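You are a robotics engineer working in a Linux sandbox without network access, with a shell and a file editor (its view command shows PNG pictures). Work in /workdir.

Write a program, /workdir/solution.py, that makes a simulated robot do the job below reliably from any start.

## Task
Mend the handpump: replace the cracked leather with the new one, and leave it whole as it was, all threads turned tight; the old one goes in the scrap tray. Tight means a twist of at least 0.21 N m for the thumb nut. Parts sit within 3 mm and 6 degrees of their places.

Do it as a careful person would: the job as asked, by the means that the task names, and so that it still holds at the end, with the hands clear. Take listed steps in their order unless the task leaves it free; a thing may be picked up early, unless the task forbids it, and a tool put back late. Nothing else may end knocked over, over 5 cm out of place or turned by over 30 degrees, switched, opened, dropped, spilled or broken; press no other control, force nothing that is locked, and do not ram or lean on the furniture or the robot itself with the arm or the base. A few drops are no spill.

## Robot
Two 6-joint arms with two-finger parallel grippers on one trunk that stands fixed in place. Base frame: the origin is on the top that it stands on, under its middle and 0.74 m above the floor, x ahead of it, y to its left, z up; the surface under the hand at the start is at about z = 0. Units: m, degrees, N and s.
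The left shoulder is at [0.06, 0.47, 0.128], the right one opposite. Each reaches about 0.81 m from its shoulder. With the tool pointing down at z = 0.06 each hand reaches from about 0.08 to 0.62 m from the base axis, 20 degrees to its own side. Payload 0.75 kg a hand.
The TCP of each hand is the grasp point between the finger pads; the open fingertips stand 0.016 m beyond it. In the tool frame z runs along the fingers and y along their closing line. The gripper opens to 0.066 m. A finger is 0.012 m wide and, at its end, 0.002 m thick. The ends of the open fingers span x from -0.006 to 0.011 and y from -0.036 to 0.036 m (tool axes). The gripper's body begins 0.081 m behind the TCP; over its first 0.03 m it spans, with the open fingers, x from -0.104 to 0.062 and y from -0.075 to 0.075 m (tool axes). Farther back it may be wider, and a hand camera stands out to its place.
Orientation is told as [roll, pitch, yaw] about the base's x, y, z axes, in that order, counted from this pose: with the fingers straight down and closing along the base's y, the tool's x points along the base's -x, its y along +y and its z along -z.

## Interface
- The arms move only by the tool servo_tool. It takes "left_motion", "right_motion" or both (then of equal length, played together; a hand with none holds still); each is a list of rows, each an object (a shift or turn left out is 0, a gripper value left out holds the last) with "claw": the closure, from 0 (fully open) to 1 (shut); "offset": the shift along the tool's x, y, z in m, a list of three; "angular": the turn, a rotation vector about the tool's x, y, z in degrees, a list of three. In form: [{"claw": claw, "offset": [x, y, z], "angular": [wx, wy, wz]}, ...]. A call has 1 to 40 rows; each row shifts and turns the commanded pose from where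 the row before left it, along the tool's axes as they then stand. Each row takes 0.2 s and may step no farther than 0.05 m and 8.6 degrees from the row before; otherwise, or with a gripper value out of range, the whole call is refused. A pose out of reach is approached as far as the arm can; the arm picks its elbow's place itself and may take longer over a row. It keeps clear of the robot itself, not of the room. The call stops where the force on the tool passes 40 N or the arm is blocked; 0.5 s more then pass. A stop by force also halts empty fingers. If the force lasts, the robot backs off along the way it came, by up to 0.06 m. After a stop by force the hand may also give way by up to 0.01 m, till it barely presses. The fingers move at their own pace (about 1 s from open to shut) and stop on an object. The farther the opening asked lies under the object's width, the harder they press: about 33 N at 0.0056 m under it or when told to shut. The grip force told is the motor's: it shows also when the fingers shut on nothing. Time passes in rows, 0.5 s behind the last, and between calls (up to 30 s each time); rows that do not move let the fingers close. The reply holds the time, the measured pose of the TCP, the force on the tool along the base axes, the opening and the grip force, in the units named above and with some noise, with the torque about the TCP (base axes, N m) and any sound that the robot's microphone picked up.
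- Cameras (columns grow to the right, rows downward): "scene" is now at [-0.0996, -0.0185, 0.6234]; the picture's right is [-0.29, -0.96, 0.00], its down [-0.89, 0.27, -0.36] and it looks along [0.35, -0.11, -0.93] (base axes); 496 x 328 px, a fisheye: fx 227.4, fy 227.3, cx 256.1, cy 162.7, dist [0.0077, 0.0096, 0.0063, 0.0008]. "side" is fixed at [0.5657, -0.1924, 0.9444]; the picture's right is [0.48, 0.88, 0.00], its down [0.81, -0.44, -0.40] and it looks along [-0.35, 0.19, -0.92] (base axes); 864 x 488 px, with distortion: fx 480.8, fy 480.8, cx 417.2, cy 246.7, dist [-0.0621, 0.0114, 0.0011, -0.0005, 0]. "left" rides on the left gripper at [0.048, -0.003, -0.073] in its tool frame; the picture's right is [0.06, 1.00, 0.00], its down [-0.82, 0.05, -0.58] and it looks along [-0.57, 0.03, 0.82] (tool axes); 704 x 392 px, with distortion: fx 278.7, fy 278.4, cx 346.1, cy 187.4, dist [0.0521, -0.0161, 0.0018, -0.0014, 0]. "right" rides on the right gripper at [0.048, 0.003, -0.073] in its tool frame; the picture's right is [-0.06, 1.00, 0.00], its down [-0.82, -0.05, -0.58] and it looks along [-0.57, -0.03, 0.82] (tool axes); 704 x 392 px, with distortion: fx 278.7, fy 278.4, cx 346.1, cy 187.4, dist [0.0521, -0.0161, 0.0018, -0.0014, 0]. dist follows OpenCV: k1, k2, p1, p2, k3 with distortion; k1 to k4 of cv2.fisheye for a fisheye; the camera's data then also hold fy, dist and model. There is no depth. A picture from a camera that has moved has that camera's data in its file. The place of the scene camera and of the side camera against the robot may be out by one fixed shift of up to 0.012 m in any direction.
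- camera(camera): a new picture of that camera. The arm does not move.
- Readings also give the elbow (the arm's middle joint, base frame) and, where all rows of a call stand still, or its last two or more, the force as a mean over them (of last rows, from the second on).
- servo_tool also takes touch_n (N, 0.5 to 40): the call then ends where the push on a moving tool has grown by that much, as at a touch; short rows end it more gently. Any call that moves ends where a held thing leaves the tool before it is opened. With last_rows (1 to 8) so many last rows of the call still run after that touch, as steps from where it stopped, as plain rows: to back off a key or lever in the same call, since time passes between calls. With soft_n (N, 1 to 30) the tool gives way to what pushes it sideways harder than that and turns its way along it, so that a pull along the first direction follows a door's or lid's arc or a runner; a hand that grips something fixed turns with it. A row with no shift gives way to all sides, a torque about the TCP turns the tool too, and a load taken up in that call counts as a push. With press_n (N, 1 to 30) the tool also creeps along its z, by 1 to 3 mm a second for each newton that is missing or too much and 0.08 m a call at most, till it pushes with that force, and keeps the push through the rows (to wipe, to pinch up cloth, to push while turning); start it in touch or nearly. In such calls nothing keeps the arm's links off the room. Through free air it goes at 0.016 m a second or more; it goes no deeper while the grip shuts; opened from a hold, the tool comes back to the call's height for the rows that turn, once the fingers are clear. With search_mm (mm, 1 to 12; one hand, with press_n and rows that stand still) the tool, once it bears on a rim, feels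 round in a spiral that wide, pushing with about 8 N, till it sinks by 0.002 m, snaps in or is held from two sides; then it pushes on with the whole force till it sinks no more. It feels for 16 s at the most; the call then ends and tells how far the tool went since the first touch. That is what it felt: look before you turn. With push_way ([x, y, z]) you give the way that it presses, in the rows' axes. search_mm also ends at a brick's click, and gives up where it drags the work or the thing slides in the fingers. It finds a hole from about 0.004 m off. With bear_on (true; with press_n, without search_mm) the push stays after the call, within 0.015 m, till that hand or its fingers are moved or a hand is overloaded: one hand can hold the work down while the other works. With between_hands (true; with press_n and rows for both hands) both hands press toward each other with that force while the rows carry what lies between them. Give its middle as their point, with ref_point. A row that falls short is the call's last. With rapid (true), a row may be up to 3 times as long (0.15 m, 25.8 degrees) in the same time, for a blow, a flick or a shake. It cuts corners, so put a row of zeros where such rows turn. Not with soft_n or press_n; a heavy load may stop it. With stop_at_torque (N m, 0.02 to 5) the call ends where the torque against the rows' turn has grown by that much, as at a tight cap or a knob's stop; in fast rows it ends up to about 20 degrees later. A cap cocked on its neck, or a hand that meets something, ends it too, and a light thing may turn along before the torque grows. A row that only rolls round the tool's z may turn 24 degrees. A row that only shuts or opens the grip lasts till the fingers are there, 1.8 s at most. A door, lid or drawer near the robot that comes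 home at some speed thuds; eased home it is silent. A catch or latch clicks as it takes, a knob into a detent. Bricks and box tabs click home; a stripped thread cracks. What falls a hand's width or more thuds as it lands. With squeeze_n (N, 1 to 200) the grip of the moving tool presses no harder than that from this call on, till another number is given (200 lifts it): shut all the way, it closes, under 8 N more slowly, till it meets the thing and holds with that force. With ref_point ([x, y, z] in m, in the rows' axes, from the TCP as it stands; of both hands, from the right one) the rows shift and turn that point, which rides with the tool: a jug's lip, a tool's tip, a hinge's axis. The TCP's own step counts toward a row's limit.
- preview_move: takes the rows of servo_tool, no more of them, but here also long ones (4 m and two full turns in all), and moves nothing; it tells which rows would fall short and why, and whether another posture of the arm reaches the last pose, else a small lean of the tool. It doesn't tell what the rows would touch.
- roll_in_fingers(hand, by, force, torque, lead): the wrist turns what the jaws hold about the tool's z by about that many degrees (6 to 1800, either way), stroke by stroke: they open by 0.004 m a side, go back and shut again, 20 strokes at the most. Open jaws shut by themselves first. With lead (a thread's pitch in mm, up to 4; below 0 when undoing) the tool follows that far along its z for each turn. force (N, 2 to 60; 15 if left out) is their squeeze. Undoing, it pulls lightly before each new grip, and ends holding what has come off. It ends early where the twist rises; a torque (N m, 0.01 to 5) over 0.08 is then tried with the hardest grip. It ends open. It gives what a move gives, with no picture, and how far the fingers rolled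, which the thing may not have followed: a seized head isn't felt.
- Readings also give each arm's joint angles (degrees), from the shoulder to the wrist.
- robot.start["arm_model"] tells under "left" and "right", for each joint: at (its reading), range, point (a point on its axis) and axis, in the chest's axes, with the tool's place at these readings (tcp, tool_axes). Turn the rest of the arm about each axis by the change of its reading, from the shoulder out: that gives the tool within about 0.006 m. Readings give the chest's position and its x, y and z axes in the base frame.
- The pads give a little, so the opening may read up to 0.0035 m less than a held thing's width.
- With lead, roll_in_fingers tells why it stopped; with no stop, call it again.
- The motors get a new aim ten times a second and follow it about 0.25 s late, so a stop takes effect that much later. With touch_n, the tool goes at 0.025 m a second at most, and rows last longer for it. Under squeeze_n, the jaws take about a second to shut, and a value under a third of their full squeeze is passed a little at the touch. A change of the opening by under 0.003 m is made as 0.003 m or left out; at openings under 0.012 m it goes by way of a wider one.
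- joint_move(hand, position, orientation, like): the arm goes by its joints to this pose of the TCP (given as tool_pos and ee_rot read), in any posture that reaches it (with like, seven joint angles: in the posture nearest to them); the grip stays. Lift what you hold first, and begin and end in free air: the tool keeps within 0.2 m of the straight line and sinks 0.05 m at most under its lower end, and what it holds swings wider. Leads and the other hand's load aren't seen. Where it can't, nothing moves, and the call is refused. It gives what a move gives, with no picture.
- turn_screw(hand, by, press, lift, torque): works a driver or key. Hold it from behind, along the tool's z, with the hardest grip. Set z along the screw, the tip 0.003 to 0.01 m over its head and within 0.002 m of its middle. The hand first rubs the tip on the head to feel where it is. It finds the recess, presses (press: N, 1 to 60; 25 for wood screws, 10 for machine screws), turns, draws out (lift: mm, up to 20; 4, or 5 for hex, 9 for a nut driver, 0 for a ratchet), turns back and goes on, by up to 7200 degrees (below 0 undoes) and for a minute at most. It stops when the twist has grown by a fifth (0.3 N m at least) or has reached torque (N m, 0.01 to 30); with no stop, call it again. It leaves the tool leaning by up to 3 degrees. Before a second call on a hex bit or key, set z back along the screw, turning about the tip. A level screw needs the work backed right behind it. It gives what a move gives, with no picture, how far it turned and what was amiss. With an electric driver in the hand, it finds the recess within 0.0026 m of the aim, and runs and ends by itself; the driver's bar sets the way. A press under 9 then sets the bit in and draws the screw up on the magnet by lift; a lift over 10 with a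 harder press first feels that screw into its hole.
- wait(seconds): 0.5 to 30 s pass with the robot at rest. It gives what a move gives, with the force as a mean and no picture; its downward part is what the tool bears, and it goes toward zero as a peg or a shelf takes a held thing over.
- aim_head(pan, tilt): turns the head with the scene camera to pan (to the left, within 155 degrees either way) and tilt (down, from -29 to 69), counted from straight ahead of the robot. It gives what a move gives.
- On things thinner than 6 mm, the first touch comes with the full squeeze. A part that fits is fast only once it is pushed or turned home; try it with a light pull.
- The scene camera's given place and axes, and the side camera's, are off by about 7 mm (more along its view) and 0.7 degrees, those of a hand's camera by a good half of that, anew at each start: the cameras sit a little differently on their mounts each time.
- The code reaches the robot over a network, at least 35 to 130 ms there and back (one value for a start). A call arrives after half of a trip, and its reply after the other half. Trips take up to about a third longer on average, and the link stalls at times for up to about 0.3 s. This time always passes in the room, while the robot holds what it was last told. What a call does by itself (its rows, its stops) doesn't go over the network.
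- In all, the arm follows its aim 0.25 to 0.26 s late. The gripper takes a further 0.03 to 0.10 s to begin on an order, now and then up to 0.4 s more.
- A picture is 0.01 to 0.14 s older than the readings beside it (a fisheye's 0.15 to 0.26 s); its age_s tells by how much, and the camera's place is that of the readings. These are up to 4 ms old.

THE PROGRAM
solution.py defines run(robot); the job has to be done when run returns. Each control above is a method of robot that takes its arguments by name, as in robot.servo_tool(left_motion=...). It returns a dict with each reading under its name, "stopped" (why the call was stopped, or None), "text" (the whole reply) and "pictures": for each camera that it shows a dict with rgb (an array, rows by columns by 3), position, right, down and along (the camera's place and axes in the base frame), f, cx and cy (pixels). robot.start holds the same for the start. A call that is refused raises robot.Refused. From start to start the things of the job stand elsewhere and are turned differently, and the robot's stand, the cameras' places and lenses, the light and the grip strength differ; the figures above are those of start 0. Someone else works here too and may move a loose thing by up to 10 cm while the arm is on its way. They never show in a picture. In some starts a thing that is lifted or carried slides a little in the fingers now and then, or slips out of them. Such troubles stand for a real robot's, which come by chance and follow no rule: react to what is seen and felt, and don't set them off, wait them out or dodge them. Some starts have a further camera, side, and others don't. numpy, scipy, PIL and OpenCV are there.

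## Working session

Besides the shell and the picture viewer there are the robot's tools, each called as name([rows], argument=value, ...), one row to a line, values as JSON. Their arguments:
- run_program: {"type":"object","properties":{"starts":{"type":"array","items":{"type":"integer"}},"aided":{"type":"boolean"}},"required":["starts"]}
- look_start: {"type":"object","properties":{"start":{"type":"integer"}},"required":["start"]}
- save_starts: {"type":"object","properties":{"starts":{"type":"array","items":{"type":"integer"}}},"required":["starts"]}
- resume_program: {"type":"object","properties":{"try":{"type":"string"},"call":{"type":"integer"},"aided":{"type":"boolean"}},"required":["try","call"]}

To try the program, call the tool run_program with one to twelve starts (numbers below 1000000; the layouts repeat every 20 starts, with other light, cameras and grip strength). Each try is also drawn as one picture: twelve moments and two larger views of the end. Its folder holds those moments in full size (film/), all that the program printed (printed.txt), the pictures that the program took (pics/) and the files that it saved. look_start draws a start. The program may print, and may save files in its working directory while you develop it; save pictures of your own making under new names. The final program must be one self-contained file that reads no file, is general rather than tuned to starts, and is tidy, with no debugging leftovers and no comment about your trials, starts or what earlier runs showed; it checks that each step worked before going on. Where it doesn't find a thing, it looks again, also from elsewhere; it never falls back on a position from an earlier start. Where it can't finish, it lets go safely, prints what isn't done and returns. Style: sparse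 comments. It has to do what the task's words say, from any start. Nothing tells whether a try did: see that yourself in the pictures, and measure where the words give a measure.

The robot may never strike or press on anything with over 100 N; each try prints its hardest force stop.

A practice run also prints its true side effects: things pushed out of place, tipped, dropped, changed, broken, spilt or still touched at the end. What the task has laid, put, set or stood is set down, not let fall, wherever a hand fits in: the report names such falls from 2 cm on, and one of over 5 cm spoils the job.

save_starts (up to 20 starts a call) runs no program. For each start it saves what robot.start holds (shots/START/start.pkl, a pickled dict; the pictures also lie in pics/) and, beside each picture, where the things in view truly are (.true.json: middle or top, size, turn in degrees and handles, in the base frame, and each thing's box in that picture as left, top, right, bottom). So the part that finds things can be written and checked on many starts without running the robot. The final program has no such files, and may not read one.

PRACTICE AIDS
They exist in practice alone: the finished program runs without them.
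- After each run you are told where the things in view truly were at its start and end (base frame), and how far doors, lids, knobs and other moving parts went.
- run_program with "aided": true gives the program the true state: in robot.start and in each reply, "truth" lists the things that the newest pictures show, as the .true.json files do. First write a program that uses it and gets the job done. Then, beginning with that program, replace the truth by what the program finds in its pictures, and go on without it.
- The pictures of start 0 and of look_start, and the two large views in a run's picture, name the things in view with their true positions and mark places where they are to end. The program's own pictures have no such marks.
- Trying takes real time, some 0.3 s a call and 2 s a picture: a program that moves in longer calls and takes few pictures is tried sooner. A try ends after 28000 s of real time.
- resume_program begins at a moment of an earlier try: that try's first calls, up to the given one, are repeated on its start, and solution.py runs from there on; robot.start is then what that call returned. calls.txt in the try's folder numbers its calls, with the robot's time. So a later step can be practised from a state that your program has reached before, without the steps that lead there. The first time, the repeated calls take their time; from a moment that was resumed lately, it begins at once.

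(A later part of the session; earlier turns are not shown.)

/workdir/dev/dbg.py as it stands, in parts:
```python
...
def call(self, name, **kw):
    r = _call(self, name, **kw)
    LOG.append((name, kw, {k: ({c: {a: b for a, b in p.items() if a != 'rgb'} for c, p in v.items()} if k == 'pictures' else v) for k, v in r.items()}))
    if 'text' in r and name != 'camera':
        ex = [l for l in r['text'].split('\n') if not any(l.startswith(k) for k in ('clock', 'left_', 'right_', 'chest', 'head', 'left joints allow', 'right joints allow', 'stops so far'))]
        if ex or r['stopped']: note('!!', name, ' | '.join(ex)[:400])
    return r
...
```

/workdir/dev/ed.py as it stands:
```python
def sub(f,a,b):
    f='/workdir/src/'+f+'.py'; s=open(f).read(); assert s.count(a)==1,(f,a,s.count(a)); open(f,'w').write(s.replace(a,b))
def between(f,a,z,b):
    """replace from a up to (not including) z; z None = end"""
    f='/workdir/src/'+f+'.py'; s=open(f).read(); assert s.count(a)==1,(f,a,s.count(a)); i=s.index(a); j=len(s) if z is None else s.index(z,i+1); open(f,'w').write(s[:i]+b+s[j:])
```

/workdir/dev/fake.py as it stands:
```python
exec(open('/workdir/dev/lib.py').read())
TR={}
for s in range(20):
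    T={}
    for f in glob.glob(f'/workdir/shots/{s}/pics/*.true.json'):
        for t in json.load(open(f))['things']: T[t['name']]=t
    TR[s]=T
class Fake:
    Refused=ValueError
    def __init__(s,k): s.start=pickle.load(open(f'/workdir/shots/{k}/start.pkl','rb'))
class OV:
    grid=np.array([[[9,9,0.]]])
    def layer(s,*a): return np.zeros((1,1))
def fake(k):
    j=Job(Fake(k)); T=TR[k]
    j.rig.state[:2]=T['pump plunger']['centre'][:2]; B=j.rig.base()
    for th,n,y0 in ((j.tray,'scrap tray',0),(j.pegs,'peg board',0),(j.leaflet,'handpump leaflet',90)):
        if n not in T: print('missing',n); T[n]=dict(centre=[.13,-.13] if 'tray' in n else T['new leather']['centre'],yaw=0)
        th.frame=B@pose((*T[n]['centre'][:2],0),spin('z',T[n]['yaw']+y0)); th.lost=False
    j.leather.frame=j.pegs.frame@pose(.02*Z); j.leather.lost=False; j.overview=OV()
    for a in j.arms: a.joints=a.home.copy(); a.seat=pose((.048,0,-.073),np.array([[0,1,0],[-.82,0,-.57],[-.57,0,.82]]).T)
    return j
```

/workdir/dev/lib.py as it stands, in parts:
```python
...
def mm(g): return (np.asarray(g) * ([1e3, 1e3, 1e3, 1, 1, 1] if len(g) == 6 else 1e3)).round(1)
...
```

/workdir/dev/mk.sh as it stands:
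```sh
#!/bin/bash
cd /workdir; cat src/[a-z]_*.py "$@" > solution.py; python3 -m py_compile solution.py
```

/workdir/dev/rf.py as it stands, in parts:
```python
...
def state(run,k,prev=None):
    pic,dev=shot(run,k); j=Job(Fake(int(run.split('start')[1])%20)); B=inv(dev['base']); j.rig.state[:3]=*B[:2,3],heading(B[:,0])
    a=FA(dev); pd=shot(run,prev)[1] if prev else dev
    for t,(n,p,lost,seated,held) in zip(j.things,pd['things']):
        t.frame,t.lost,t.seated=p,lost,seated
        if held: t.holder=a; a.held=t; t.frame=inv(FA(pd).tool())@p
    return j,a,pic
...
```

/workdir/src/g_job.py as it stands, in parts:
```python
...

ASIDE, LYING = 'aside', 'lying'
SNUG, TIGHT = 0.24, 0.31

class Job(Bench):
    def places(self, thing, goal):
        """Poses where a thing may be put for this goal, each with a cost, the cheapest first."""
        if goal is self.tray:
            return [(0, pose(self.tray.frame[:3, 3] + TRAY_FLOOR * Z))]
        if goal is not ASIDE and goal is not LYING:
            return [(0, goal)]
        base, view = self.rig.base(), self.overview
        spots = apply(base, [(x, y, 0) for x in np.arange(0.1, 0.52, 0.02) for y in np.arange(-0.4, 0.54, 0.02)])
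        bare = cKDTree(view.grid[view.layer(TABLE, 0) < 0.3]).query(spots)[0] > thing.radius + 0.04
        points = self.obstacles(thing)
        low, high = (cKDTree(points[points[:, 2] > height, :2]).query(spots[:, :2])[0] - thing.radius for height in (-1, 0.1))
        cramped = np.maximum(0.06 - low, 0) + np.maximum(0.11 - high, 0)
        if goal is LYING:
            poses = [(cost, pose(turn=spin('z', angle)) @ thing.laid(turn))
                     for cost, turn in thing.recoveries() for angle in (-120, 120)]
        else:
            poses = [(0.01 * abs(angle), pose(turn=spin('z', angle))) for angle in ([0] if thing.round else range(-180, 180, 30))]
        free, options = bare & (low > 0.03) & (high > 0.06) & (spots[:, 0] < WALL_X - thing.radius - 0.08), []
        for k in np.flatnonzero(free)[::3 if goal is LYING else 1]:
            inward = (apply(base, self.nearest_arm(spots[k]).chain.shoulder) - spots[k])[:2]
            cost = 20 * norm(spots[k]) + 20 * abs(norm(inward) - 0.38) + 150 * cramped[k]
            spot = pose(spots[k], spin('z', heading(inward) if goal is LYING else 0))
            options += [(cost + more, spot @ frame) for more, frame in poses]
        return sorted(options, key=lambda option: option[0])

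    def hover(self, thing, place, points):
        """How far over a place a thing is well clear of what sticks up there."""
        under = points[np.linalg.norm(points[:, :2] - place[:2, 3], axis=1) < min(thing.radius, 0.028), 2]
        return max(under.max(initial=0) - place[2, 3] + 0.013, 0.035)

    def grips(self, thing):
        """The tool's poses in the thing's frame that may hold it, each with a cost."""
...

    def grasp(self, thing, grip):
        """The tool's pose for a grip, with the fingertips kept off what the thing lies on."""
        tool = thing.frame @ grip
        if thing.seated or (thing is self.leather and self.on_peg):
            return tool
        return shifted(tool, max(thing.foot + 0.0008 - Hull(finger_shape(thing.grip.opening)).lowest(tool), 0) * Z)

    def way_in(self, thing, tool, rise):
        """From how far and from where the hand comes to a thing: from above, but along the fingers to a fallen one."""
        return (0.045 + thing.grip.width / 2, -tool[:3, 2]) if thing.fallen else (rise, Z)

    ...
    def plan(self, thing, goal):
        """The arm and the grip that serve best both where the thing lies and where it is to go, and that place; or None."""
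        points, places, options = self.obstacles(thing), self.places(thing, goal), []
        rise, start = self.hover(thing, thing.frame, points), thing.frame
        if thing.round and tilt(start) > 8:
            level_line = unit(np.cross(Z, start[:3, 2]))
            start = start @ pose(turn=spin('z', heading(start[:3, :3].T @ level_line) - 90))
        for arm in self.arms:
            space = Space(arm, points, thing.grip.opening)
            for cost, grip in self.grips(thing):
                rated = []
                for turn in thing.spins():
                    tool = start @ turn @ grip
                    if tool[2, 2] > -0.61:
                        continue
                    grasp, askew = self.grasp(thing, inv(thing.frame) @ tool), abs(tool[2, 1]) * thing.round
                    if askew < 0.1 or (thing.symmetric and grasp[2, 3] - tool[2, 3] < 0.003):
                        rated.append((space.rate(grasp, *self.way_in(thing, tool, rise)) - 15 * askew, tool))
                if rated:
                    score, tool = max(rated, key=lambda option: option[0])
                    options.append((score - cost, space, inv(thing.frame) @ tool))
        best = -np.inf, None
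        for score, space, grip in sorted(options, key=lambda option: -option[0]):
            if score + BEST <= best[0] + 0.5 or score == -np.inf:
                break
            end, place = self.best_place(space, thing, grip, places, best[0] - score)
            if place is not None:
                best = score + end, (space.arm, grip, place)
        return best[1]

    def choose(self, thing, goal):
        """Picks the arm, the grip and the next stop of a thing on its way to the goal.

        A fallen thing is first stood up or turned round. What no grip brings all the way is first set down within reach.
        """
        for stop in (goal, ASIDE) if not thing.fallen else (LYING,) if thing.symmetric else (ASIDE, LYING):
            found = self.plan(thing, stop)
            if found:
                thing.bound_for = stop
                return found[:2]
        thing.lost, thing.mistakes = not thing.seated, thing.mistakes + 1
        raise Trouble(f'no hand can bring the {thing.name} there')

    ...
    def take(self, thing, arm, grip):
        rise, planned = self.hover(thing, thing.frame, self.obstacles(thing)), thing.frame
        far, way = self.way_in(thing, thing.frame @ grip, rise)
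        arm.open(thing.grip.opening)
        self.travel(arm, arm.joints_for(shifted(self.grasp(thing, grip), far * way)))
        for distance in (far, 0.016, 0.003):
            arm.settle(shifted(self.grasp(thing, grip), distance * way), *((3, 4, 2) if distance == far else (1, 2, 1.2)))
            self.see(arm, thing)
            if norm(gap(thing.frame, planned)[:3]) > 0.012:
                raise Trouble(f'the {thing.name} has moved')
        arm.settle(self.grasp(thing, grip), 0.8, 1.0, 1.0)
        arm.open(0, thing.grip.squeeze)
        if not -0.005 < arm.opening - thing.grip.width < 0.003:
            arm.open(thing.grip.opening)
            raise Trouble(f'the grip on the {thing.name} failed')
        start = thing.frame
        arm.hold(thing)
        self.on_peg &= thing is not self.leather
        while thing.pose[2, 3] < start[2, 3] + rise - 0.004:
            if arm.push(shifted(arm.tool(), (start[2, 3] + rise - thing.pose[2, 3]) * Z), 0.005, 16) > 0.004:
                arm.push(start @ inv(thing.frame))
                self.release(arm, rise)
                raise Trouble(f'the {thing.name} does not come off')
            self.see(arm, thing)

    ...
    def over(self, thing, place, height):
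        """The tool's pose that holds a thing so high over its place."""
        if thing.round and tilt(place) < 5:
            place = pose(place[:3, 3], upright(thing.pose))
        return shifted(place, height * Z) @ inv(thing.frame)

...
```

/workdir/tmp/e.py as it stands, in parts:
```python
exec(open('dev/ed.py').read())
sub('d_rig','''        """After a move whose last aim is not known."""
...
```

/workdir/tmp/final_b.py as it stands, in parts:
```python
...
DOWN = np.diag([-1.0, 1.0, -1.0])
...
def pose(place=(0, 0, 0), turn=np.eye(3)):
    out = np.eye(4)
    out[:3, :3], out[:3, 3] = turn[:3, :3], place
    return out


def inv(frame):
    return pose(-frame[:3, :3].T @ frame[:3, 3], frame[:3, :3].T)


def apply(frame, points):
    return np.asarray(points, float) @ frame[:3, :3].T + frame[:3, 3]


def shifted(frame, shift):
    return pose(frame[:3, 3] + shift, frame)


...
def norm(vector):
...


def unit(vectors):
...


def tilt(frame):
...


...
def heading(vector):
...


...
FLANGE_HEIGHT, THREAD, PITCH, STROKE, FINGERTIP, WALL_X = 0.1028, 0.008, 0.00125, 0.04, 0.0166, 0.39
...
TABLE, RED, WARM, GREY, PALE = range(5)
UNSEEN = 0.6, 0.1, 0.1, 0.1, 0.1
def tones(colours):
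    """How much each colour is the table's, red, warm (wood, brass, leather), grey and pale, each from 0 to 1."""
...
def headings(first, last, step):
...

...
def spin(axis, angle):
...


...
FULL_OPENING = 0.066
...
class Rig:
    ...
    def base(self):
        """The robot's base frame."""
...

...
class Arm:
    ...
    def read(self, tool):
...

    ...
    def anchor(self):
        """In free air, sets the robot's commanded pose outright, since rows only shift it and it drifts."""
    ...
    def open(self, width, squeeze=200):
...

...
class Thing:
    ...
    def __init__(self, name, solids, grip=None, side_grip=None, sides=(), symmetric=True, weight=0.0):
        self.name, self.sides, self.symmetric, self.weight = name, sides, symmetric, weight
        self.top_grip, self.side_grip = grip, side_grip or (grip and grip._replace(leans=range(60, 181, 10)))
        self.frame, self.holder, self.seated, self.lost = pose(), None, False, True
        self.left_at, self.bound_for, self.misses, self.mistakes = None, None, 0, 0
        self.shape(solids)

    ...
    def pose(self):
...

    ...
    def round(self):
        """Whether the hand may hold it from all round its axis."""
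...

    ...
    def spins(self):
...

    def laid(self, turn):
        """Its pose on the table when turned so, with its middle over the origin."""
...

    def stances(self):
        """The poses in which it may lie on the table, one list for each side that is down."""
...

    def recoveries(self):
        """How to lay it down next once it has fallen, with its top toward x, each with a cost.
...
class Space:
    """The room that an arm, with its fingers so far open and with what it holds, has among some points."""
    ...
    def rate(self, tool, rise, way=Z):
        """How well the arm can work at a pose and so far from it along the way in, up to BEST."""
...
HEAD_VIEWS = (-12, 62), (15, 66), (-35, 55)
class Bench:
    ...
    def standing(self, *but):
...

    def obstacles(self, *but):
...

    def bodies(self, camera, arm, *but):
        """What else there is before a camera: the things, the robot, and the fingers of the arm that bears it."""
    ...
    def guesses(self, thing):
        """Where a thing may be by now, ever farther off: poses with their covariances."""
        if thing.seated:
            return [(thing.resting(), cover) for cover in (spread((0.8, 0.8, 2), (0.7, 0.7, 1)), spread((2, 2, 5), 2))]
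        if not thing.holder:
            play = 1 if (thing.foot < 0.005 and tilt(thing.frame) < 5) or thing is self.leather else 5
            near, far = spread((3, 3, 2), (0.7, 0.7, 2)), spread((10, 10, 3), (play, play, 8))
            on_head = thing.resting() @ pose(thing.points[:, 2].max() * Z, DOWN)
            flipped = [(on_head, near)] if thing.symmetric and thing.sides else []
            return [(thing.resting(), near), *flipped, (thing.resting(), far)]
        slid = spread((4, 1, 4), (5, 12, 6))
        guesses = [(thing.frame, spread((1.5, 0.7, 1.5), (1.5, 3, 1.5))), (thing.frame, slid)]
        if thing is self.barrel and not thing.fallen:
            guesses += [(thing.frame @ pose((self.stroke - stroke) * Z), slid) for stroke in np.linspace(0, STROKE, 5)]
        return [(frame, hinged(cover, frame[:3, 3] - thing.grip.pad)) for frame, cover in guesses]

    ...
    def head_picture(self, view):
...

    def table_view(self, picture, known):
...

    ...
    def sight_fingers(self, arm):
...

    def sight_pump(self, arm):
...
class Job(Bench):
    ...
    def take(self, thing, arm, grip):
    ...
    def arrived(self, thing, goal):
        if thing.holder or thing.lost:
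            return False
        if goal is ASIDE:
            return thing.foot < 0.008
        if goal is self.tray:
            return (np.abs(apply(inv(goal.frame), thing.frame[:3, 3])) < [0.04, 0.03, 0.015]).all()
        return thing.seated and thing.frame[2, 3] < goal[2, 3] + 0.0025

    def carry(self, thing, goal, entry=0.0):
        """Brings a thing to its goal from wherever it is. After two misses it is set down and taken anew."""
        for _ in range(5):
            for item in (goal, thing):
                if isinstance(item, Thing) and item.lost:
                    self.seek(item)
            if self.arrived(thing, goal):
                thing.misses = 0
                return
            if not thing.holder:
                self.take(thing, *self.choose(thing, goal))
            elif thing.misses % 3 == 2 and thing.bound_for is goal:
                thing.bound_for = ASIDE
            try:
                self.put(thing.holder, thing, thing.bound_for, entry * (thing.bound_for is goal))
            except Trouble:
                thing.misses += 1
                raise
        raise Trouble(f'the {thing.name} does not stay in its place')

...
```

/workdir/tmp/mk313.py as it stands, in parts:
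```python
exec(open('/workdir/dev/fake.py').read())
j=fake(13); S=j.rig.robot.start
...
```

View /workdir/tmp/a.png

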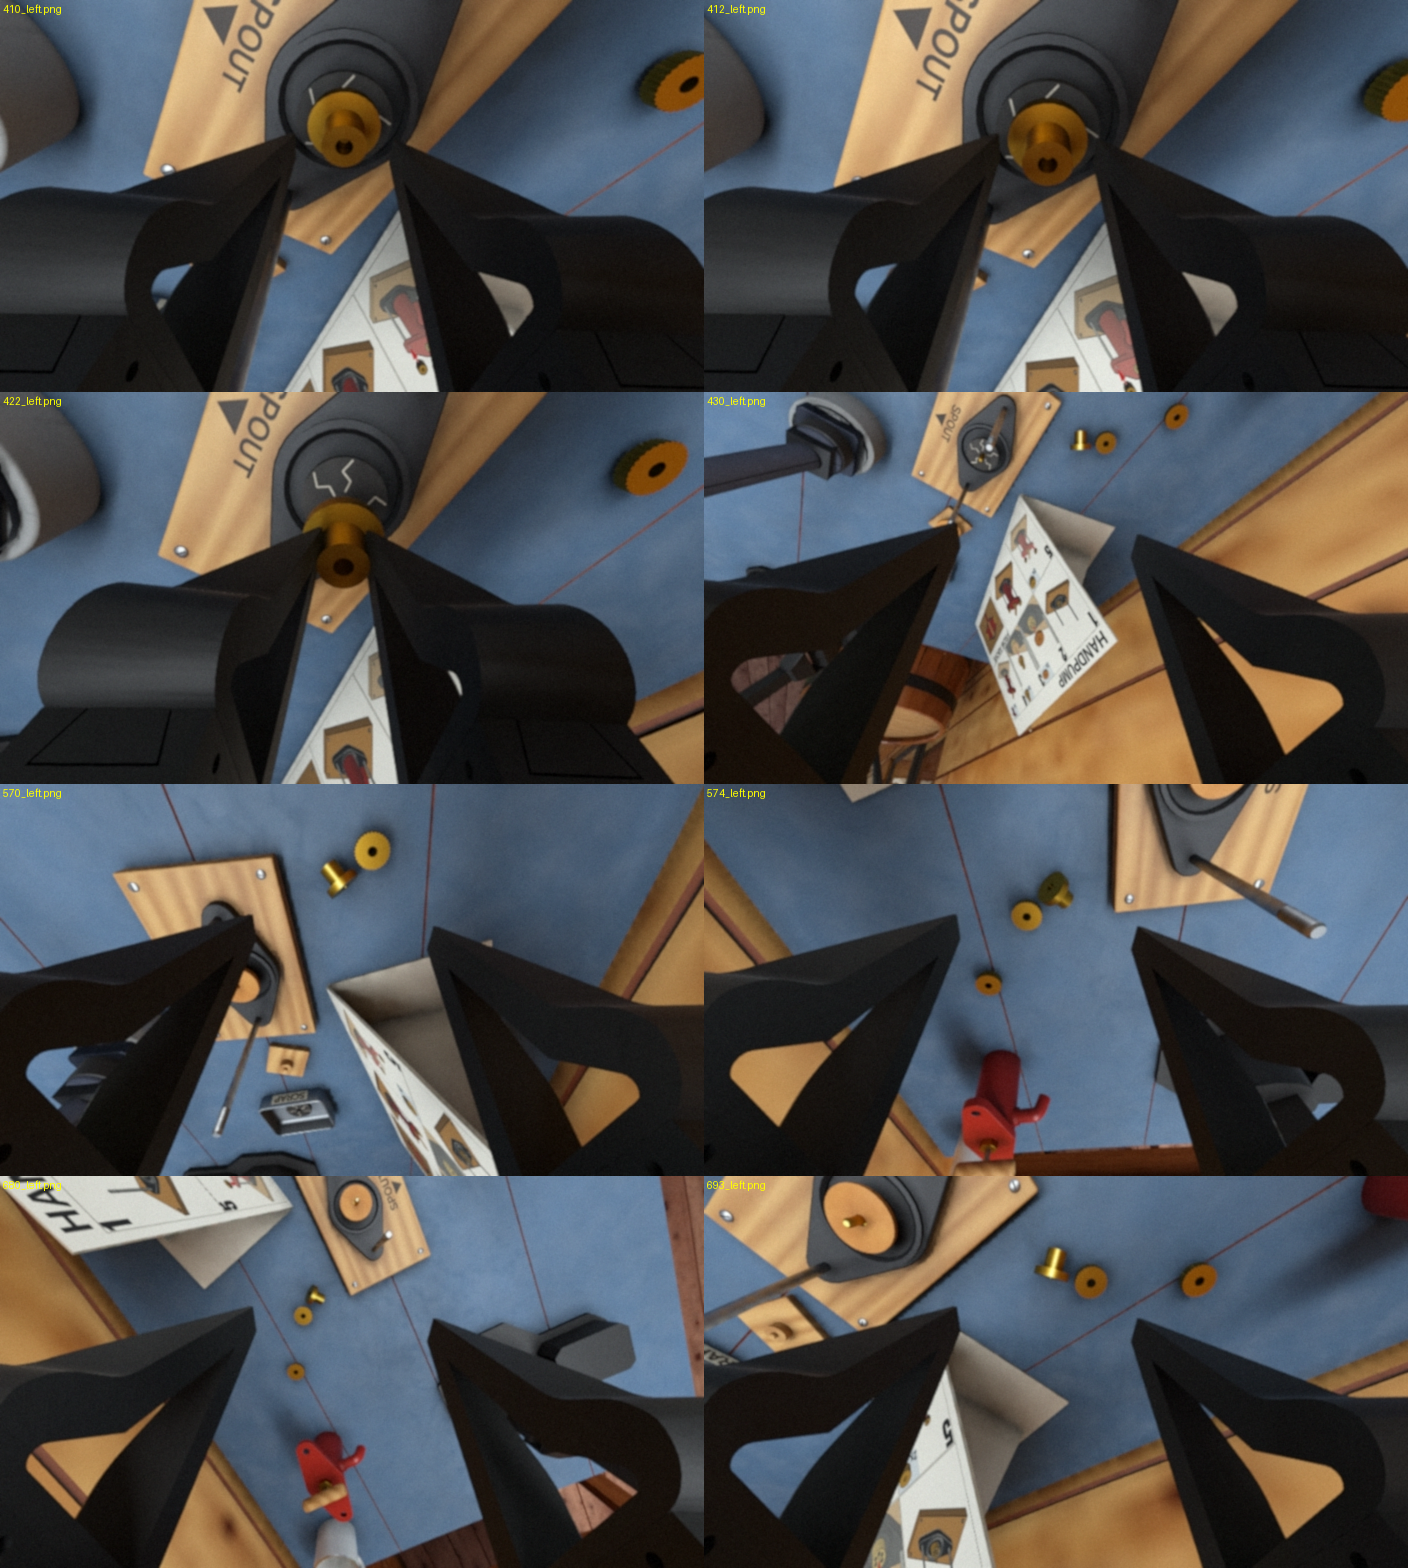

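```bash
cd /workdir; nproc; grep -n -iE "stop|force|block" runs/051_start672/calls.txt | head; cat dev/ends.py; python3 dev/ends.py 051; cat dev/drop.py
```

```text
2
# ends.py RUN : for each start, weight on the pin and both nuts at the last look
import sys,glob,os,numpy as np,json
from PIL import Image,ImageDraw
ds=sorted(glob.glob(f'/workdir/runs/{sys.argv[1]}*/')); W,H=250,200
im=Image.new('RGB',(W*6,H*((len(ds)+1)//2)))
for i,d in enumerate(ds):
    fs=[f for f in sorted(glob.glob(d+'pics/*.png'),key=lambda f:int(os.path.basename(f).split('_')[0])) if f.endswith(('left.png','right.png'))]
    def red(f):
        a=np.asarray(Image.open(f).convert('RGB').resize((88,49)),float)[4:18,22:66]; r,g,b=a.transpose(2,0,1)
        return ((r>1.9*g)&(r>1.6*b)&(g<1.5*b+5)&(r>50)).mean()
    R=np.array([red(f) for f in fs])>.12
    runs=[k for k in range(len(R)-5) if R[k:k+5].all() and not R[max(k-4,0):k].any()]
    k=[x for x in runs if x>72][0]-1
    for c,f in enumerate((fs[k],fs[-3],fs[-1])):
        p=Image.open(f).convert('RGB').crop((227,20,477,220)); ImageDraw.Draw(p).text((3,3),d.split('start')[-1]+os.path.basename(f)[:-4],fill=(255,255,0)); im.paste(p,((i%2*3+c)*W,i//2*H))
im.save('/workdir/tmp/a.png')

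# ======== dev only: lets things slip
DROPPED, _RNG = collections.Counter(), np.random.default_rng(int(time.time()))
_push2 = Arm.push
def push2(self, goal, step=0.002, force=10):
    t = self.held
    if t and force == 16 and goal[2, 3] - self.tool()[2, 3] > 0.02 and DROPPED[t.name] < DROPS.get(t.name, 0) and WHEN(t):
        DROPPED[t.name] += 1
        h = min(_RNG.uniform(0.017, 0.05), goal[2, 3] - self.tool()[2, 3])
        _push2(self, shifted(self.tool(), h * Z), step, force)
        note('DROP', t.name, round(1e3 * h), mm(t.pose[:3, 3])); print('DROP', t.name, round(1e3 * h))
        self.open(self.opening + 0.008); self.open(0); self.check_grip()
    return _push2(self, goal, step, force)
Arm.push = push2
_found = Bench.found
def found(self, thing, frame):
    _found(self, thing, frame); note('found', thing.name, mm(frame[:3, 3]), 'tilt %.0f' % np.degrees(np.arccos(np.clip(frame[2, 2], -1, 1))), 'seated' * thing.seated, truth(thing.name))
Bench.found = foundTraceback (most recent call last):
  File "/workdir/dev/ends.py", line 13, in <module>
    k=[x for x in runs if x>72][0]-1
      ~~~~~~~~~~~~~~~~~~~~~~~~~^^^
IndexError: list index out of range
```

View /workdir/tmp/a.png

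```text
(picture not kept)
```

```bash
cd /workdir; sed -i 's/k=\[x for x in runs if x>72\]\[0\]-1/k=([x for x in runs if x>72]+[len(fs)])[0]-1/' dev/ends.py; python3 dev/ends.py 051 && echo ok; cut -d' ' -f4- runs/051_start672/calls.txt | sort | uniq -c | sort -rn | head -12; head -3 runs/051_start672/calls.txt
```

```text
ok
    910 servo_tool
    144 camera
     55 joint_move
      2 wait
      1 aim_head
1 1.7 s wait
2 2.4 s joint_move
3 3.2 s servo_tool
```

View /workdir/tmp/a.png

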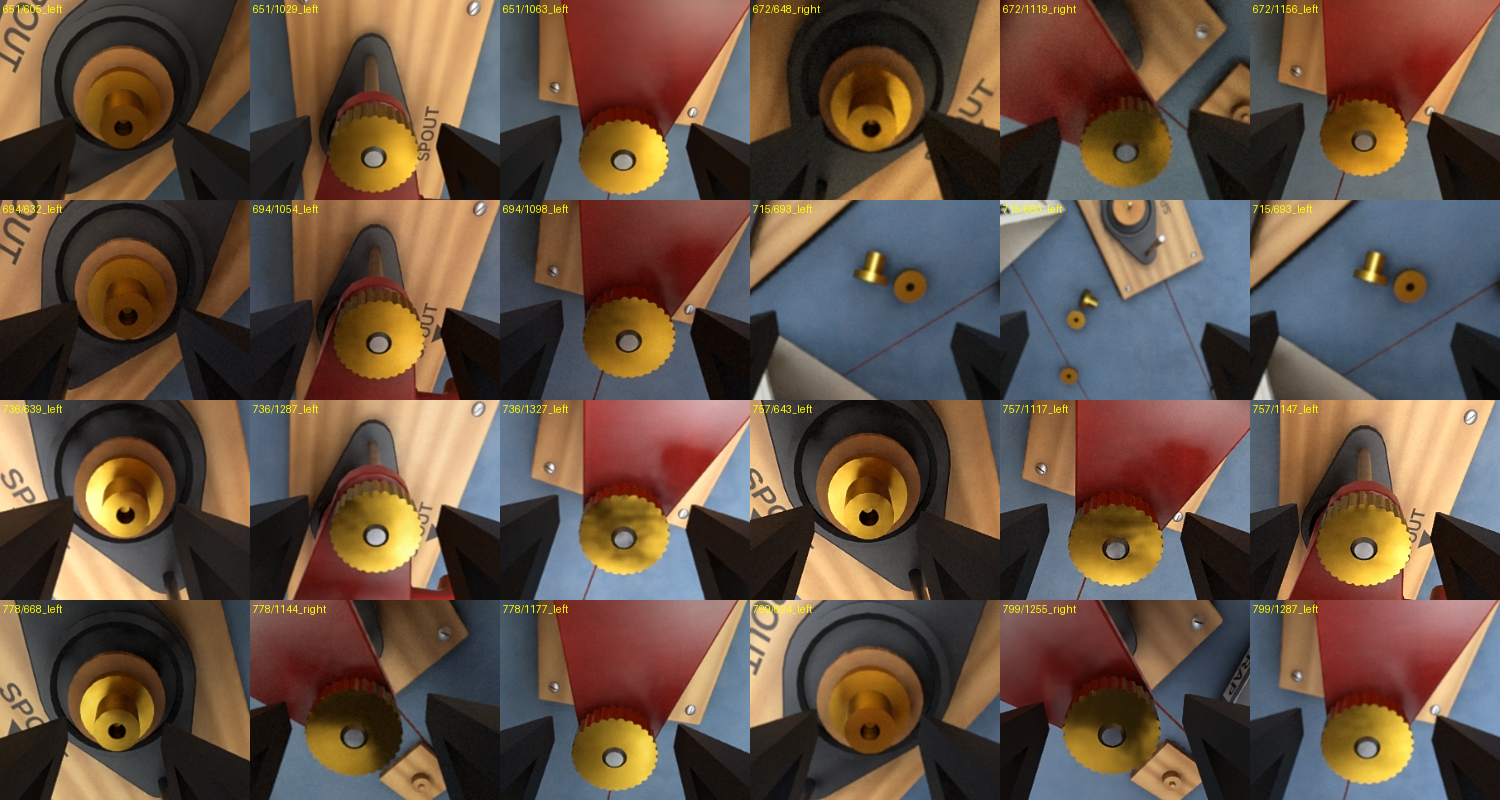

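```bash
cd /workdir; cp -r src src_bak9; cat dev/lib.py | head -12; python3 - <<'E'
exec(open('dev/ed.py').read())
sub('g_job',"ASIDE, LYING = 'aside', 'lying'\n","ASIDE, LYING, CLEAR = 'aside', 'lying', 'clear'\n")
sub('g_job',"        if goal is not ASIDE and goal is not LYING:\n","        if isinstance(goal, np.ndarray):\n")
sub('g_job',"""                     for cost, turn in thing.recoveries() for angle in (-120, 120)]
""","""                     for cost, turn in thing.recoveries() for angle in (-120, 120)]
        elif goal is CLEAR:
            poses = [(0, turn @ thing.laid(thing.pose)) for turn in headings(0, 360, 90)]
""")
sub('g_job',"[::3 if goal is LYING else 1]","[::1 if goal is ASIDE else 3]")
between('g_job',"    def grasp(self, thing, grip):","    def grasp(self, thing, grip):" and "        \"\"\"The tool's pose for a grip,",'''    def holds(self, thing):
        """For each grip on a thing as it lies, its cost and the tool's poses that make it, each with a cost of its own."""
        start = thing.frame
        if thing.round and tilt(start) > 8:
            level_line = unit(np.cross(Z, start[:3, 2]))
            start = start @ pose(turn=spin('z', heading(start[:3, :3].T @ level_line) - 90))
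        for cost, grip in self.grips(thing):
            tools = []
            for tool in (tool for tool in (start @ turn @ grip for turn in thing.spins()) if tool[2, 2] < -0.61):
                askew = abs(tool[2, 1]) * thing.round
                if askew < 0.1 or (thing.symmetric and self.grasp(thing, inv(thing.frame) @ tool)[2, 3] - tool[2, 3] < 0.003):
                    tools.append((15 * askew, tool))
            yield cost, tools

    def pinches(self, thing):
        """Like holds, but from any side across the thing's middle. That only serves to get it clear of what it lies against."""
        middle, axis = apply(thing.frame, thing.points.mean(0)), thing.frame[:3, 2]
        for yaw, lean in itertools.product(range(0, 360, 15), range(-40, 41, 20)):
            turn = spin('z', heading(axis) + yaw) @ spin('y', lean) @ DOWN
            oblique = abs(np.sin(np.radians(2 * yaw))) * norm(axis[:2])
            yield 0.2 * abs(lean), [(6 * oblique, pose(middle, turn) @ pose(-np.array(thing.grip.pad)))]

    def grasp(self, thing, grip):
''')
between('g_job',"        rise, start = self.hover(thing, thing.frame, points), thing.frame\n","                if rated:",'''        rise = self.hover(thing, thing.frame, points)
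        for arm in self.arms:
            space = Space(arm, points, thing.grip.opening)
            for cost, tools in self.pinches(thing) if goal is CLEAR else self.holds(thing):
                rated = [(space.rate(self.grasp(thing, inv(thing.frame) @ tool), *self.way_in(thing, tool, rise)) - more, tool)
                         for more, tool in tools]
''')
sub('g_job',"""        A fallen thing is first stood up or turned round. What no grip brings all the way is first set down within reach.
        \"\"\"
        for stop in (goal, ASIDE) if not thing.fallen else (LYING,) if thing.symmetric else (ASIDE, LYING):
""","""        A fallen thing is first stood up or turned round. What no grip brings all the way is first set down within reach,
        and what has tipped over too close to something else is first got clear of it.
        \"\"\"
        stops = [goal, ASIDE] if not thing.fallen else [LYING] if thing.symmetric else [ASIDE, LYING]
        if thing.frame[2, 2] < 0.99 and thing.grip.opening > 2 * thing.radius + 0.008:
            stops.append(CLEAR)
        for stop in stops:
""")
sub('g_job',"        if not -0.005 < arm.opening - thing.grip.width < 0.003:\n","""        under, over = (0.58 * thing.grip.width, 0.006) if thing.bound_for is CLEAR else (0.005, 0.003)
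        if not -under < arm.opening - thing.grip.width < over:
""")
sub('g_job',"        if thing.round and tilt(place) < 5:\n            place = pose(place[:3, 3], upright","        if thing.round and place[2, 2] > 0.996:\n            place = pose(place[:3, 3], upright")
E
diff src_bak9/g_job.py src/g_job.py | grep -c '^[<>]'
cat > dev/mc.py <<'E'
# mc.py SEED N : parts lying against things; which stop does choose() find?
exec(open('/workdir/dev/fake.py').read())
import sys,time
rng=np.random.default_rng(int(sys.argv[1])); cache={}
def scene(k):
    if k not in cache:
        j=fake(k)
        for t in j.nuts+[j.barrel]:
            a,g,p=j.plan(t,ASIDE); t.frame,t.seated=p,False
        cache[k]=j,{t:(t.frame,t.seated) for t in j.things}
    j,s=cache[k]
    for t,(f,se) in s.items(): t.frame,t.seated=f,se
    return j
for n in range(int(sys.argv[2])):
    k=int(rng.choice([15,3,8,12,0,6])); j=scene(k)
    t=[j.weight,j.nuts[0]][rng.integers(2)]; t.seated=False; t.lost=False
    side=rng.integers(1,len(t.stances())); side=2 if rng.random()<.4 else side
    st=pose(turn=spin('z',rng.uniform(0,360)))@t.stances()[side][0]
    o=[j.base,j.base,j.base,j.nuts[1],j.barrel,j.pegs,j.tray,j.leaflet][rng.integers(8)]
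    pts=j.obstacles(t); low=pts[pts[:,2]<.035]; tree=cKDTree(low[:,:2]); body=apply(st,t.points)[:,:2]
    for _ in range(200):
        d=spin('z',rng.uniform(0,360))[:,0]; far=None
        for r in np.arange(0.005,.25,.001):
            at=o.frame[:3,3]*[1,1,0]+r*d
            inside=(np.abs(apply(inv(o.frame),at))[:2]<np.abs(o.points[o.points[:,2]<.035][:,:2]).max(0)).all() and o not in (j.nuts[1],j.barrel)
            if not inside and tree.query(body+at[:2])[0].min()>.005 and cKDTree(body+at[:2]).query(o.frame[:2,3])[0]>.005: far=r; break
        if far is None: continue
        at=at-.003*d
        b=apply(inv(j.rig.base()),at)
        if o is j.leaflet and apply(inv(o.frame),at)[0]>-.09: continue
        if b[0]>0.05 and at[0]<.3 and cKDTree(apply(o.frame,o.points)[:,:2]).query(body+at[:2])[0].min()<.006: break
    t.frame=shifted(st,at); t0=time.time()
    try: arm,g=j.choose(t,ASIDE if t is not j.weight else j.seats[t]); res=t.bound_for if isinstance(t.bound_for,str) else 'goal'; tool=t.frame@g; extra='%s lean %.0f theta %.0f'%(arm.hand,tilt(tool),np.degrees(np.arccos(min(1,abs(tool[:2,1]@unit(t.frame[:2,2]))))))
    except Trouble: res,extra='NONE',''
    print(k,t.name[-6:].strip(),side,o.name.replace(' ','_'),res,extra,(at[:2]*1e3).round(),'%.0fs'%(time.time()-t0),flush=True)
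E
(OMP_NUM_THREADS=1 timeout 1500 python3 dev/mc.py 1 90 > tmp/mc1.txt 2>&1 &) ; (OMP_NUM_THREADS=1 timeout 1500 python3 dev/mc.py 2 90 > tmp/mc2.txt 2>&1 &); sleep 200; cat tmp/mc1.txt tmp/mc2.txt | tail -30
```

```text
import sys, pickle, json, time, glob, os
for f in sorted(glob.glob('/workdir/src/[a-z]_*.py')): exec(compile(open(f).read(), f, 'exec'))
exec(open('/workdir/dev/draw.py').read())
sys.path.insert(0,'/workdir/dev')
from mont import mont
np.set_printoptions(precision=4, suppress=True, linewidth=170)
def log(run): return pickle.load(open(glob.glob(f'/workdir/runs/{run}*/log.pkl')[0],'rb'))
def mm(g): return (np.asarray(g) * ([1e3, 1e3, 1e3, 1, 1, 1] if len(g) == 6 else 1e3)).round(1)
def view(L,k,tag=None):
    r=L[k][2]; return dict(k=k,pic=Picture(list(r['pictures'].values())[0]),cam=r['cam'].copy(),others=[(finger_shape(r['opening']),inv(r['mount']))],tag=tag)
def bundle(views, model, D, free, rounds=(6,4,3,2,2,2), prior=0.004, sg=(3,1)):
    D=dict(D); D0=dict(D); sg=np.sqrt(np.diag(spread(*sg)))
60
12 mb nut 2 scrap_tray lying right lean 30 theta 90 [ -80. -327.] 1s
0 mb nut 2 scrap_tray clear right lean 0 theta 30 [-122. -383.] 2s
missing peg board
15 mb nut 2 right_thumb_nut clear left lean 0 theta 0 [173. 175.] 2s
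15 weight 2 pump lying left lean 28 theta 79 [-100.   28.] 1s
3 mb nut 2 scrap_tray clear right lean 0 theta 60 [-211. -273.] 2s
15 mb nut 2 right_thumb_nut lying left lean 0 theta 90 [216. 205.] 3s
0 mb nut 2 pump clear left lean 0 theta 30 [78. 56.] 1s
3 weight 2 right_thumb_nut lying left lean 32 theta 90 [176.  67.] 2s
0 mb nut 1 barrel NONE  [ 90. 240.] 3s
12 weight 1 peg_board lying right lean 50 theta 90 [  78. -198.] 9s
3 mb nut 2 pump lying right lean 10 theta 90 [  65. -122.] 3s
12 weight 2 pump lying left lean 45 theta 84 [-59. 129.] 1s
3 weight 2 right_thumb_nut lying left lean 32 theta 90 [179.  81.] 2s
6 weight 2 pump lying right lean 37 theta 79 [-98. -85.] 5s
15 weight 2 leaflet lying right lean 2 theta 90 [ 116. -273.] 3s
6 mb nut 2 pump lying right lean 33 theta 90 [ -70. -126.] 1s
6 mb nut 3 scrap_tray aside right lean 23 theta 68 [   2. -337.] 1s
0 mb nut 2 pump clear left lean 0 theta 45 [-93.  82.] 1s
12 weight 2 scrap_tray lying right lean 37 theta 79 [   8. -402.] 1s
8 weight 2 leaflet lying right lean 2 theta 90 [ 114. -403.] 5s
15 mb nut 2 pump lying left lean 25 theta 90 [78. 61.] 3s
12 weight 1 leaflet lying left lean 40 theta 90 [ 121. -120.] 13s
12 mb nut 2 pump lying left lean 15 theta 90 [  4. 127.] 1s
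8 mb nut 2 pump clear left lean 0 theta 60 [-92.  18.] 3s
6 mb nut 2 peg_board lying right lean 10 theta 90 [  76. -130.] 3s
6 weight 1 barrel NONE  [ 42. 203.] 3s
8 mb nut 2 pump lying left lean 20 theta 90 [-37. 125.] 2s
6 mb nut 2 leaflet lying right lean 30 theta 90 [ 177. -365.] 3s
15 weight 2 leaflet lying right lean 37 theta 79 [ 156. -431.] 1s
```

```bash
cd /workdir; sleep 120; cat tmp/mc1.txt tmp/mc2.txt | grep -v missing | sed 's/mb nut/nut/' | awk '{print $2,$5}' | sort | uniq -c; cat tmp/mc1.txt tmp/mc2.txt | grep -E "NONE|Error"; cat tmp/mc1.txt tmp/mc2.txt | grep clear | sed 's/mb nut/nut/' | awk '{print $2,$3,"theta",$10}' | sort | uniq -c
```

```text
      2 nut NONE
     11 nut aside
     21 nut clear
     31 nut lying
      4 weight NONE
      2 weight clear
     46 weight lying
3 weight 1 barrel NONE  [206. 277.] 2s
0 weight 2 barrel NONE  [ 57. 206.] 2s
3 mb nut 2 barrel NONE  [165. 309.] 2s
0 mb nut 1 barrel NONE  [ 90. 240.] 3s
6 weight 1 barrel NONE  [ 42. 203.] 3s
15 weight 2 barrel NONE  [268. 321.] 2s
      5 nut 1 theta 90
      4 nut 2 theta 0
      3 nut 2 theta 15
      2 nut 2 theta 30
      3 nut 2 theta 45
      2 nut 2 theta 60
      1 nut 3 theta 15
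      1 nut 3 theta 45
      1 weight 1 theta 90
      1 weight 2 theta 0
```

```bash
cd /workdir; pkill -f dev/mc.py; python3 - <<'E'
exec(open('dev/ed.py').read())
sub('e_space',"self.frame, self.holder, self.seated, self.lost = pose(), None, False, True\n","self.frame, self.holder, self.seated, self.lost, self.crowded = pose(), None, False, True, False\n")
sub('g_job',"""        for stop in stops:
            found = self.plan(thing, stop)
            if found:
                thing.bound_for = stop
                return found[:2]
        thing.lost, thing.mistakes = not thing.seated, thing.mistakes + 1
""","""        for stop in stops:
            found = self.plan(thing, stop)
            if found:
                thing.bound_for, thing.crowded = stop, False
                return found[:2]
        thing.lost, thing.crowded, thing.mistakes = not thing.seated, thing is not self.barrel, thing.mistakes + 1
""")
sub('g_job',"""            return thing.foot < 0.008
""","""            crowded = [other for other in self.standing() if other.crowded and thing is self.barrel]
            return thing.foot < 0.008 and all(norm(other.frame[:2, 3] - thing.frame[:2, 3]) > 0.11 for other in crowded)
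""")
sub('g_job','''        """Brings a thing to its goal from wherever it is. After two misses it is set down and taken anew."""
''','''        """Brings a thing to its goal from wherever it is. After two misses it is set down and taken anew.

        If no hand could get at it, the barrel is first moved from beside it.
        """
''')
sub('g_job',"""            if not thing.holder:
                self.take(thing, *self.choose(thing, goal))
""","""            if thing.crowded and not self.barrel.seated:
                self.carry(self.barrel, ASIDE)
            if not thing.holder:
                self.take(thing, *self.choose(thing, goal))
""")
s=open('dev/mc.py').read()
s=s.replace("t.frame,t.seated=f,se","t.frame,t.seated,t.lost,t.crowded=f,se,t is j.mug,False")
s=s.replace("side=rng.integers(1,len(t.stances())); side=2 if rng.random()<.4 else side","side=rng.integers(0,len(t.stances())); side=2 if rng.random()<.25 else side\n    if t is not j.weight: j.barrel.frame,j.barrel.seated=j.seats[j.barrel],True")
s=s.replace("o=[j.base,j.base,j.base,j.nuts[1],j.barrel,j.pegs,j.tray,j.leaflet][rng.integers(8)]","o=[j.base,j.base,j.base,j.nuts[1],j.barrel,j.barrel,j.pegs,j.tray,j.leaflet][rng.integers(9)]\n    if o is j.barrel and o.seated: o=j.base")
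s=s.replace("try: arm,g=j.choose(t,ASIDE if t is not j.weight else j.seats[t]); res=","""pre=''
    try:
        goal=j.seats[t] if t is j.weight else shifted(j.seats[t],THREAD*Z)
        try: arm,g=j.choose(t,goal)
        except Trouble:
            t.lost=False
            if j.barrel.seated or j.arrived(j.barrel,ASIDE): raise
            j.barrel.frame=j.plan(j.barrel,ASIDE)[2]; assert j.arrived(j.barrel,ASIDE); pre='barrel+'; arm,g=j.choose(t,goal)
        res=""").replace("o.name.replace(' ','_'),res,","o.name.replace(' ','_'),pre+res,")
open('dev/mc.py','w').write(s)
E
(OMP_NUM_THREADS=1 timeout 1500 python3 dev/mc.py 3 110 > tmp/mc1.txt 2>&1 &) ; (OMP_NUM_THREADS=1 timeout 1500 python3 dev/mc.py 4 110 > tmp/mc2.txt 2>&1 &); sleep 480;  cat tmp/mc1.txt tmp/mc2.txt | grep -v missing | sed 's/mb nut/nut/' | awk '{print $2,$5}' | sort | uniq -c; cat tmp/mc1.txt tmp/mc2.txt | grep -E "NONE|Error|barrel\+"
```

```text
      7 nut NONE
     12 nut clear
     29 nut goal
     30 nut lying
      2 weight barrel+lying
      9 weight clear
     20 weight goal
     48 weight lying
3 weight 2 barrel barrel+lying left lean 42 theta 90 [201. 331.] 5s
6 mb nut 1 pump NONE  [ 78. -71.] 3s
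6 mb nut 2 pump NONE  [ 78. -49.] 1s
12 mb nut 1 pump NONE  [ 77. -21.] 4s
0 mb nut 3 pump NONE  [ 77. -33.] 4s
6 mb nut 2 pump NONE  [ 77. -59.] 1s
6 mb nut 2 pump NONE  [77. -6.] 2s
12 weight 1 barrel barrel+lying left lean 50 theta 90 [ 73. 205.] 10s
0 mb nut 1 pump NONE  [ 78. -46.] 3s
```

```bash
cd /workdir; pkill -f dev/mc.py; cat > dev/mc2.py <<'E'
# map of the ground round the pump: which stop is found for a nut lying there (barrel on the pump)
exec(open('/workdir/dev/fake.py').read())
import sys
rng=np.random.default_rng(1)
for k in map(int,sys.argv[1:]):
    j=fake(k); t=j.nuts[0]; j.nuts[1].lost=True; t.seated=False
    print('layout',k,'leaflet',mm(j.leaflet.frame[:3,3]),'robot',mm(j.rig.base()[:3,3]))
    for x in (.078,.09,.105,.125):
        row=''
        for y in np.arange(-.1,.061,.04):
            for side in (0,2):
                t.lost=False; t.frame=shifted(pose(turn=spin('z',rng.uniform(0,360)))@t.stances()[side][0],[x,y,0])
                if cKDTree(j.obstacles(t)).query(apply(t.frame,t.points))[0].min()<.002 or apply(inv(j.leaflet.frame),t.frame[:3,3])[0]>-.1 and abs(apply(inv(j.leaflet.frame),t.frame[:3,3])[1])<.21: row+='_'; continue
                try: j.choose(t,ASIDE); row+=t.bound_for[0]
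                except Trouble: row+='#'
            row+=' '
        print(x,row,flush=True)
E
OMP_NUM_THREADS=1 python3 dev/mc2.py 6 0 > tmp/m1.txt & OMP_NUM_THREADS=1 python3 dev/mc2.py 12 15 > tmp/m2.txt; wait; cat tmp/m1.txt tmp/m2.txt
```

```text
layout 6 leaflet [ 262. -192.    0.] robot [-375.  -50.    0.]
0.078 al #l ## ## al 
0.09 al al ac ac al 
0.105 al al al al al 
0.125 al al #l al al 
layout 0 leaflet [ 247. -155.    0.] robot [-375.  -50.    0.]
0.078 al #l ## #l al 
0.09 al al ac ac al 
0.105 al al al al al 
0.125 al al ac al al 
layout 12 leaflet [ 232. -144.    0.] robot [-275.    0.    0.]
0.078 al al a# a# al 
0.09 al al al al al 
0.105 al al al al al 
0.125 al al al al al 
missing peg board
layout 15 leaflet [ 223. -228.    0.] robot [-175. -100.    0.]
0.078 al _# ## al al 
0.09 _# __ ac ac al 
0.105 __ __ al al al 
0.125 __ __ a_ al al 
```

```bash
cd /workdir; sed -i 's/itertools.product(range(0, 360, 15), range(-40, 41, 20))/itertools.product(range(0, 360, 15), range(-45, 46, 5))/' src/g_job.py; sed -i 's/for x in (.078,.09,.105,.125):/for x in (.078,.078,.084):/' dev/mc2.py; time (OMP_NUM_THREADS=1 python3 dev/mc2.py 6 0 > tmp/m1.txt & OMP_NUM_THREADS=1 python3 dev/mc2.py 12 15 > tmp/m2.txt; wait); cat tmp/m1.txt tmp/m2.txt
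```

```text
layout 6 leaflet [ 262. -192.    0.] robot [-375.  -50.    0.]
0.078 al #l ## ## al 
0.078 al ## ## ## al 
0.084 ac #l ## ac al 
layout 0 leaflet [ 247. -155.    0.] robot [-375.  -50.    0.]
0.078 al ## ## #l al 
0.078 al #l ## #l al 
0.084 ac ## ## ac al 
layout 12 leaflet [ 232. -144.    0.] robot [-275.    0.    0.]
0.078 al al ac ac al 
0.078 al al al ac al 
0.084 ac al al ac al 
missing peg board
layout 15 leaflet [ 223. -228.    0.] robot [-175. -100.    0.]
0.078 al __ ## al al 
0.078 al _# ## al al 
0.084 ## __ ## ac al 
real	3m33.488s
user	6m54.784s
sys	0m1.104s
```

```bash
cd /workdir; sed -i 's/range(-45, 46, 5))/range(-40, 41, 10))/' src/g_job.py; tail -c +1380 dev/upset.py; python3 - <<'E'
import pickle
S=pickle.load(open('/workdir/shots/15/start.pkl','rb'))
open('/workdir/tmp/res_x.py','w').write(f'''
class Proxy:
    def __init__(s, r): s.r = r; s.start = {{'arm_model': {S['arm_model']!r}, **r.start, 'chest position': {list(S['chest position'])!r}, 'truth': [dict(name='plunger', centre=[.175, .1, 0])]}}
    def __getattr__(s, n): return getattr(s.r, n)
def survey(self):
    self.rig.state[:3] = .175, .1, 0; B = self.rig.base()
    for t, (x, y, z, yaw) in ((self.tray, (.172, -.205, 0, -172)), (self.pegs, (.18, -.075, 0, -110)), (self.leaflet, (.398, -.128, 0, 13)), (self.barrel, (.397, .446, 0, 0)),
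            (self.nuts[0], (.32, .205, 0, 0)), (self.nuts[1], (.378, .285, 0, 0)), (self.cracked, (.172, -.206, .004, 0)), (self.mug, (.469, .657, 0, 0)), (self.weight, (.28, .18, 0, 0))):
        t.frame, t.lost, t.seated = B @ pose((x, y, z), spin('z', yaw)), False, False
    self.weight.lost = True
    self.leather.frame, self.leather.lost, self.leather.seated, self.on_peg = self.seats[self.leather], False, True, False
    self.rig.call('wait', seconds=1)
    for arm in self.arms:
        arm.anchor(); arm.open(FULL_OPENING); self.sight_fingers(arm)
    picture = self.head_picture(HEAD_VIEWS[0])
    self.overview = self.table_view(picture, self.bodies(self.rig.base() @ picture.told, None))
    self.overview.tones[:] = np.where((cv2.dilate(np.uint8(self.overview.tones[..., RED] > 0.3), np.ones((35, 35))) > 0)[..., None], UNSEEN, self.overview.tones)
    for arm in self.arms[::-1]: self.sight_pump(arm)
Job.survey = survey
_steps = Job.steps
Job.steps = lambda self: _steps(self)[8:]
_run2 = run
def run(robot): _run2(Proxy(robot))
''')
E
dev/mk.sh dev/dbg.py tmp/res_x.py
```

```text
elf.rig.reply['right_tool_pos'][0]) * 1e4) % 2
    plan = ((95,), (95, 155), (100,)) if odd else ((95, 155), (60,), (100, 170))
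    print('upsets', plan)
    extra = [x for t, p in zip((*self.nuts, self.weight), plan) for x in (('upset', upset, self, t, p), ('right it', self.carry, t, ASIDE))]
    return s[:6] + extra + s[8:9]
Job.steps = steps
```

resume_program(try="051_start715", call=638, aided=true)

```text
start 715: the program ran to its end; ended at 2434 s after 636 calls; force stops 0; side effects: none; picture: runs/052_start715/film.png
truly, at the start (base frame, m): new leather middle [0.18, -0.075, 0.023], turned -110.0 degrees; pump barrel middle [0.154, 0.1, 0.09], turned -90.0 degrees; thumb nut middle [0.175, 0.164, 0.15], turned -90.0 degrees; thumb nut middle [0.175, 0.036, 0.15], turned -90.0 degrees; lift pump scrap top [0.172, -0.205, 0.004], turned -172.0 degrees; pump plunger middle [0.175, 0.1, 0.117], slid to -0.0 (shut 0.0, open 0.04); handpump leaflet middle [0.398, -0.128, 0.133], turned -77.0 degrees; peg board middle [0.18, -0.075, 0.012], turned -110.0 degrees; scrap tray middle [0.172, -0.205, 0.013], turned -172.0 degrees
truly, at the end (base frame, m): new leather middle [0.175, 0.099, 0.045], turned 165.0 degrees; pump barrel middle [0.154, 0.099, 0.09], turned -90.0 degrees; thumb nut middle [0.175, 0.164, 0.15], turned -151.0 degrees; thumb nut middle [0.175, 0.036, 0.15], turned 21.0 degrees; cracked leather middle [0.172, -0.206, 0.007], turned 135.0 degrees; lift pump scrap top [0.172, -0.205, 0.004], turned -172.0 degrees; pump plunger middle [0.176, 0.099, 0.117], slid to -0.0 (shut 0.0, open 0.04); scrap tray middle [0.172, -0.205, 0.013], turned -172.0 degrees; handpump leaflet middle [0.398, -0.128, 0.133], turned -77.0 degrees; enamel mug middle [0.469, 0.657, 0.043], turned 110.0 degrees
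truly, parts that move: pump plunger slides from 0 (shut) to 40 (open) mm: -0 at the start, -0 to 1.7 on the way, -0 at the end
The thumb nuts are tight at 0.32 and 0.34 N m.
The pump is mended.
calls 636 pictures 87 cpu 178
```

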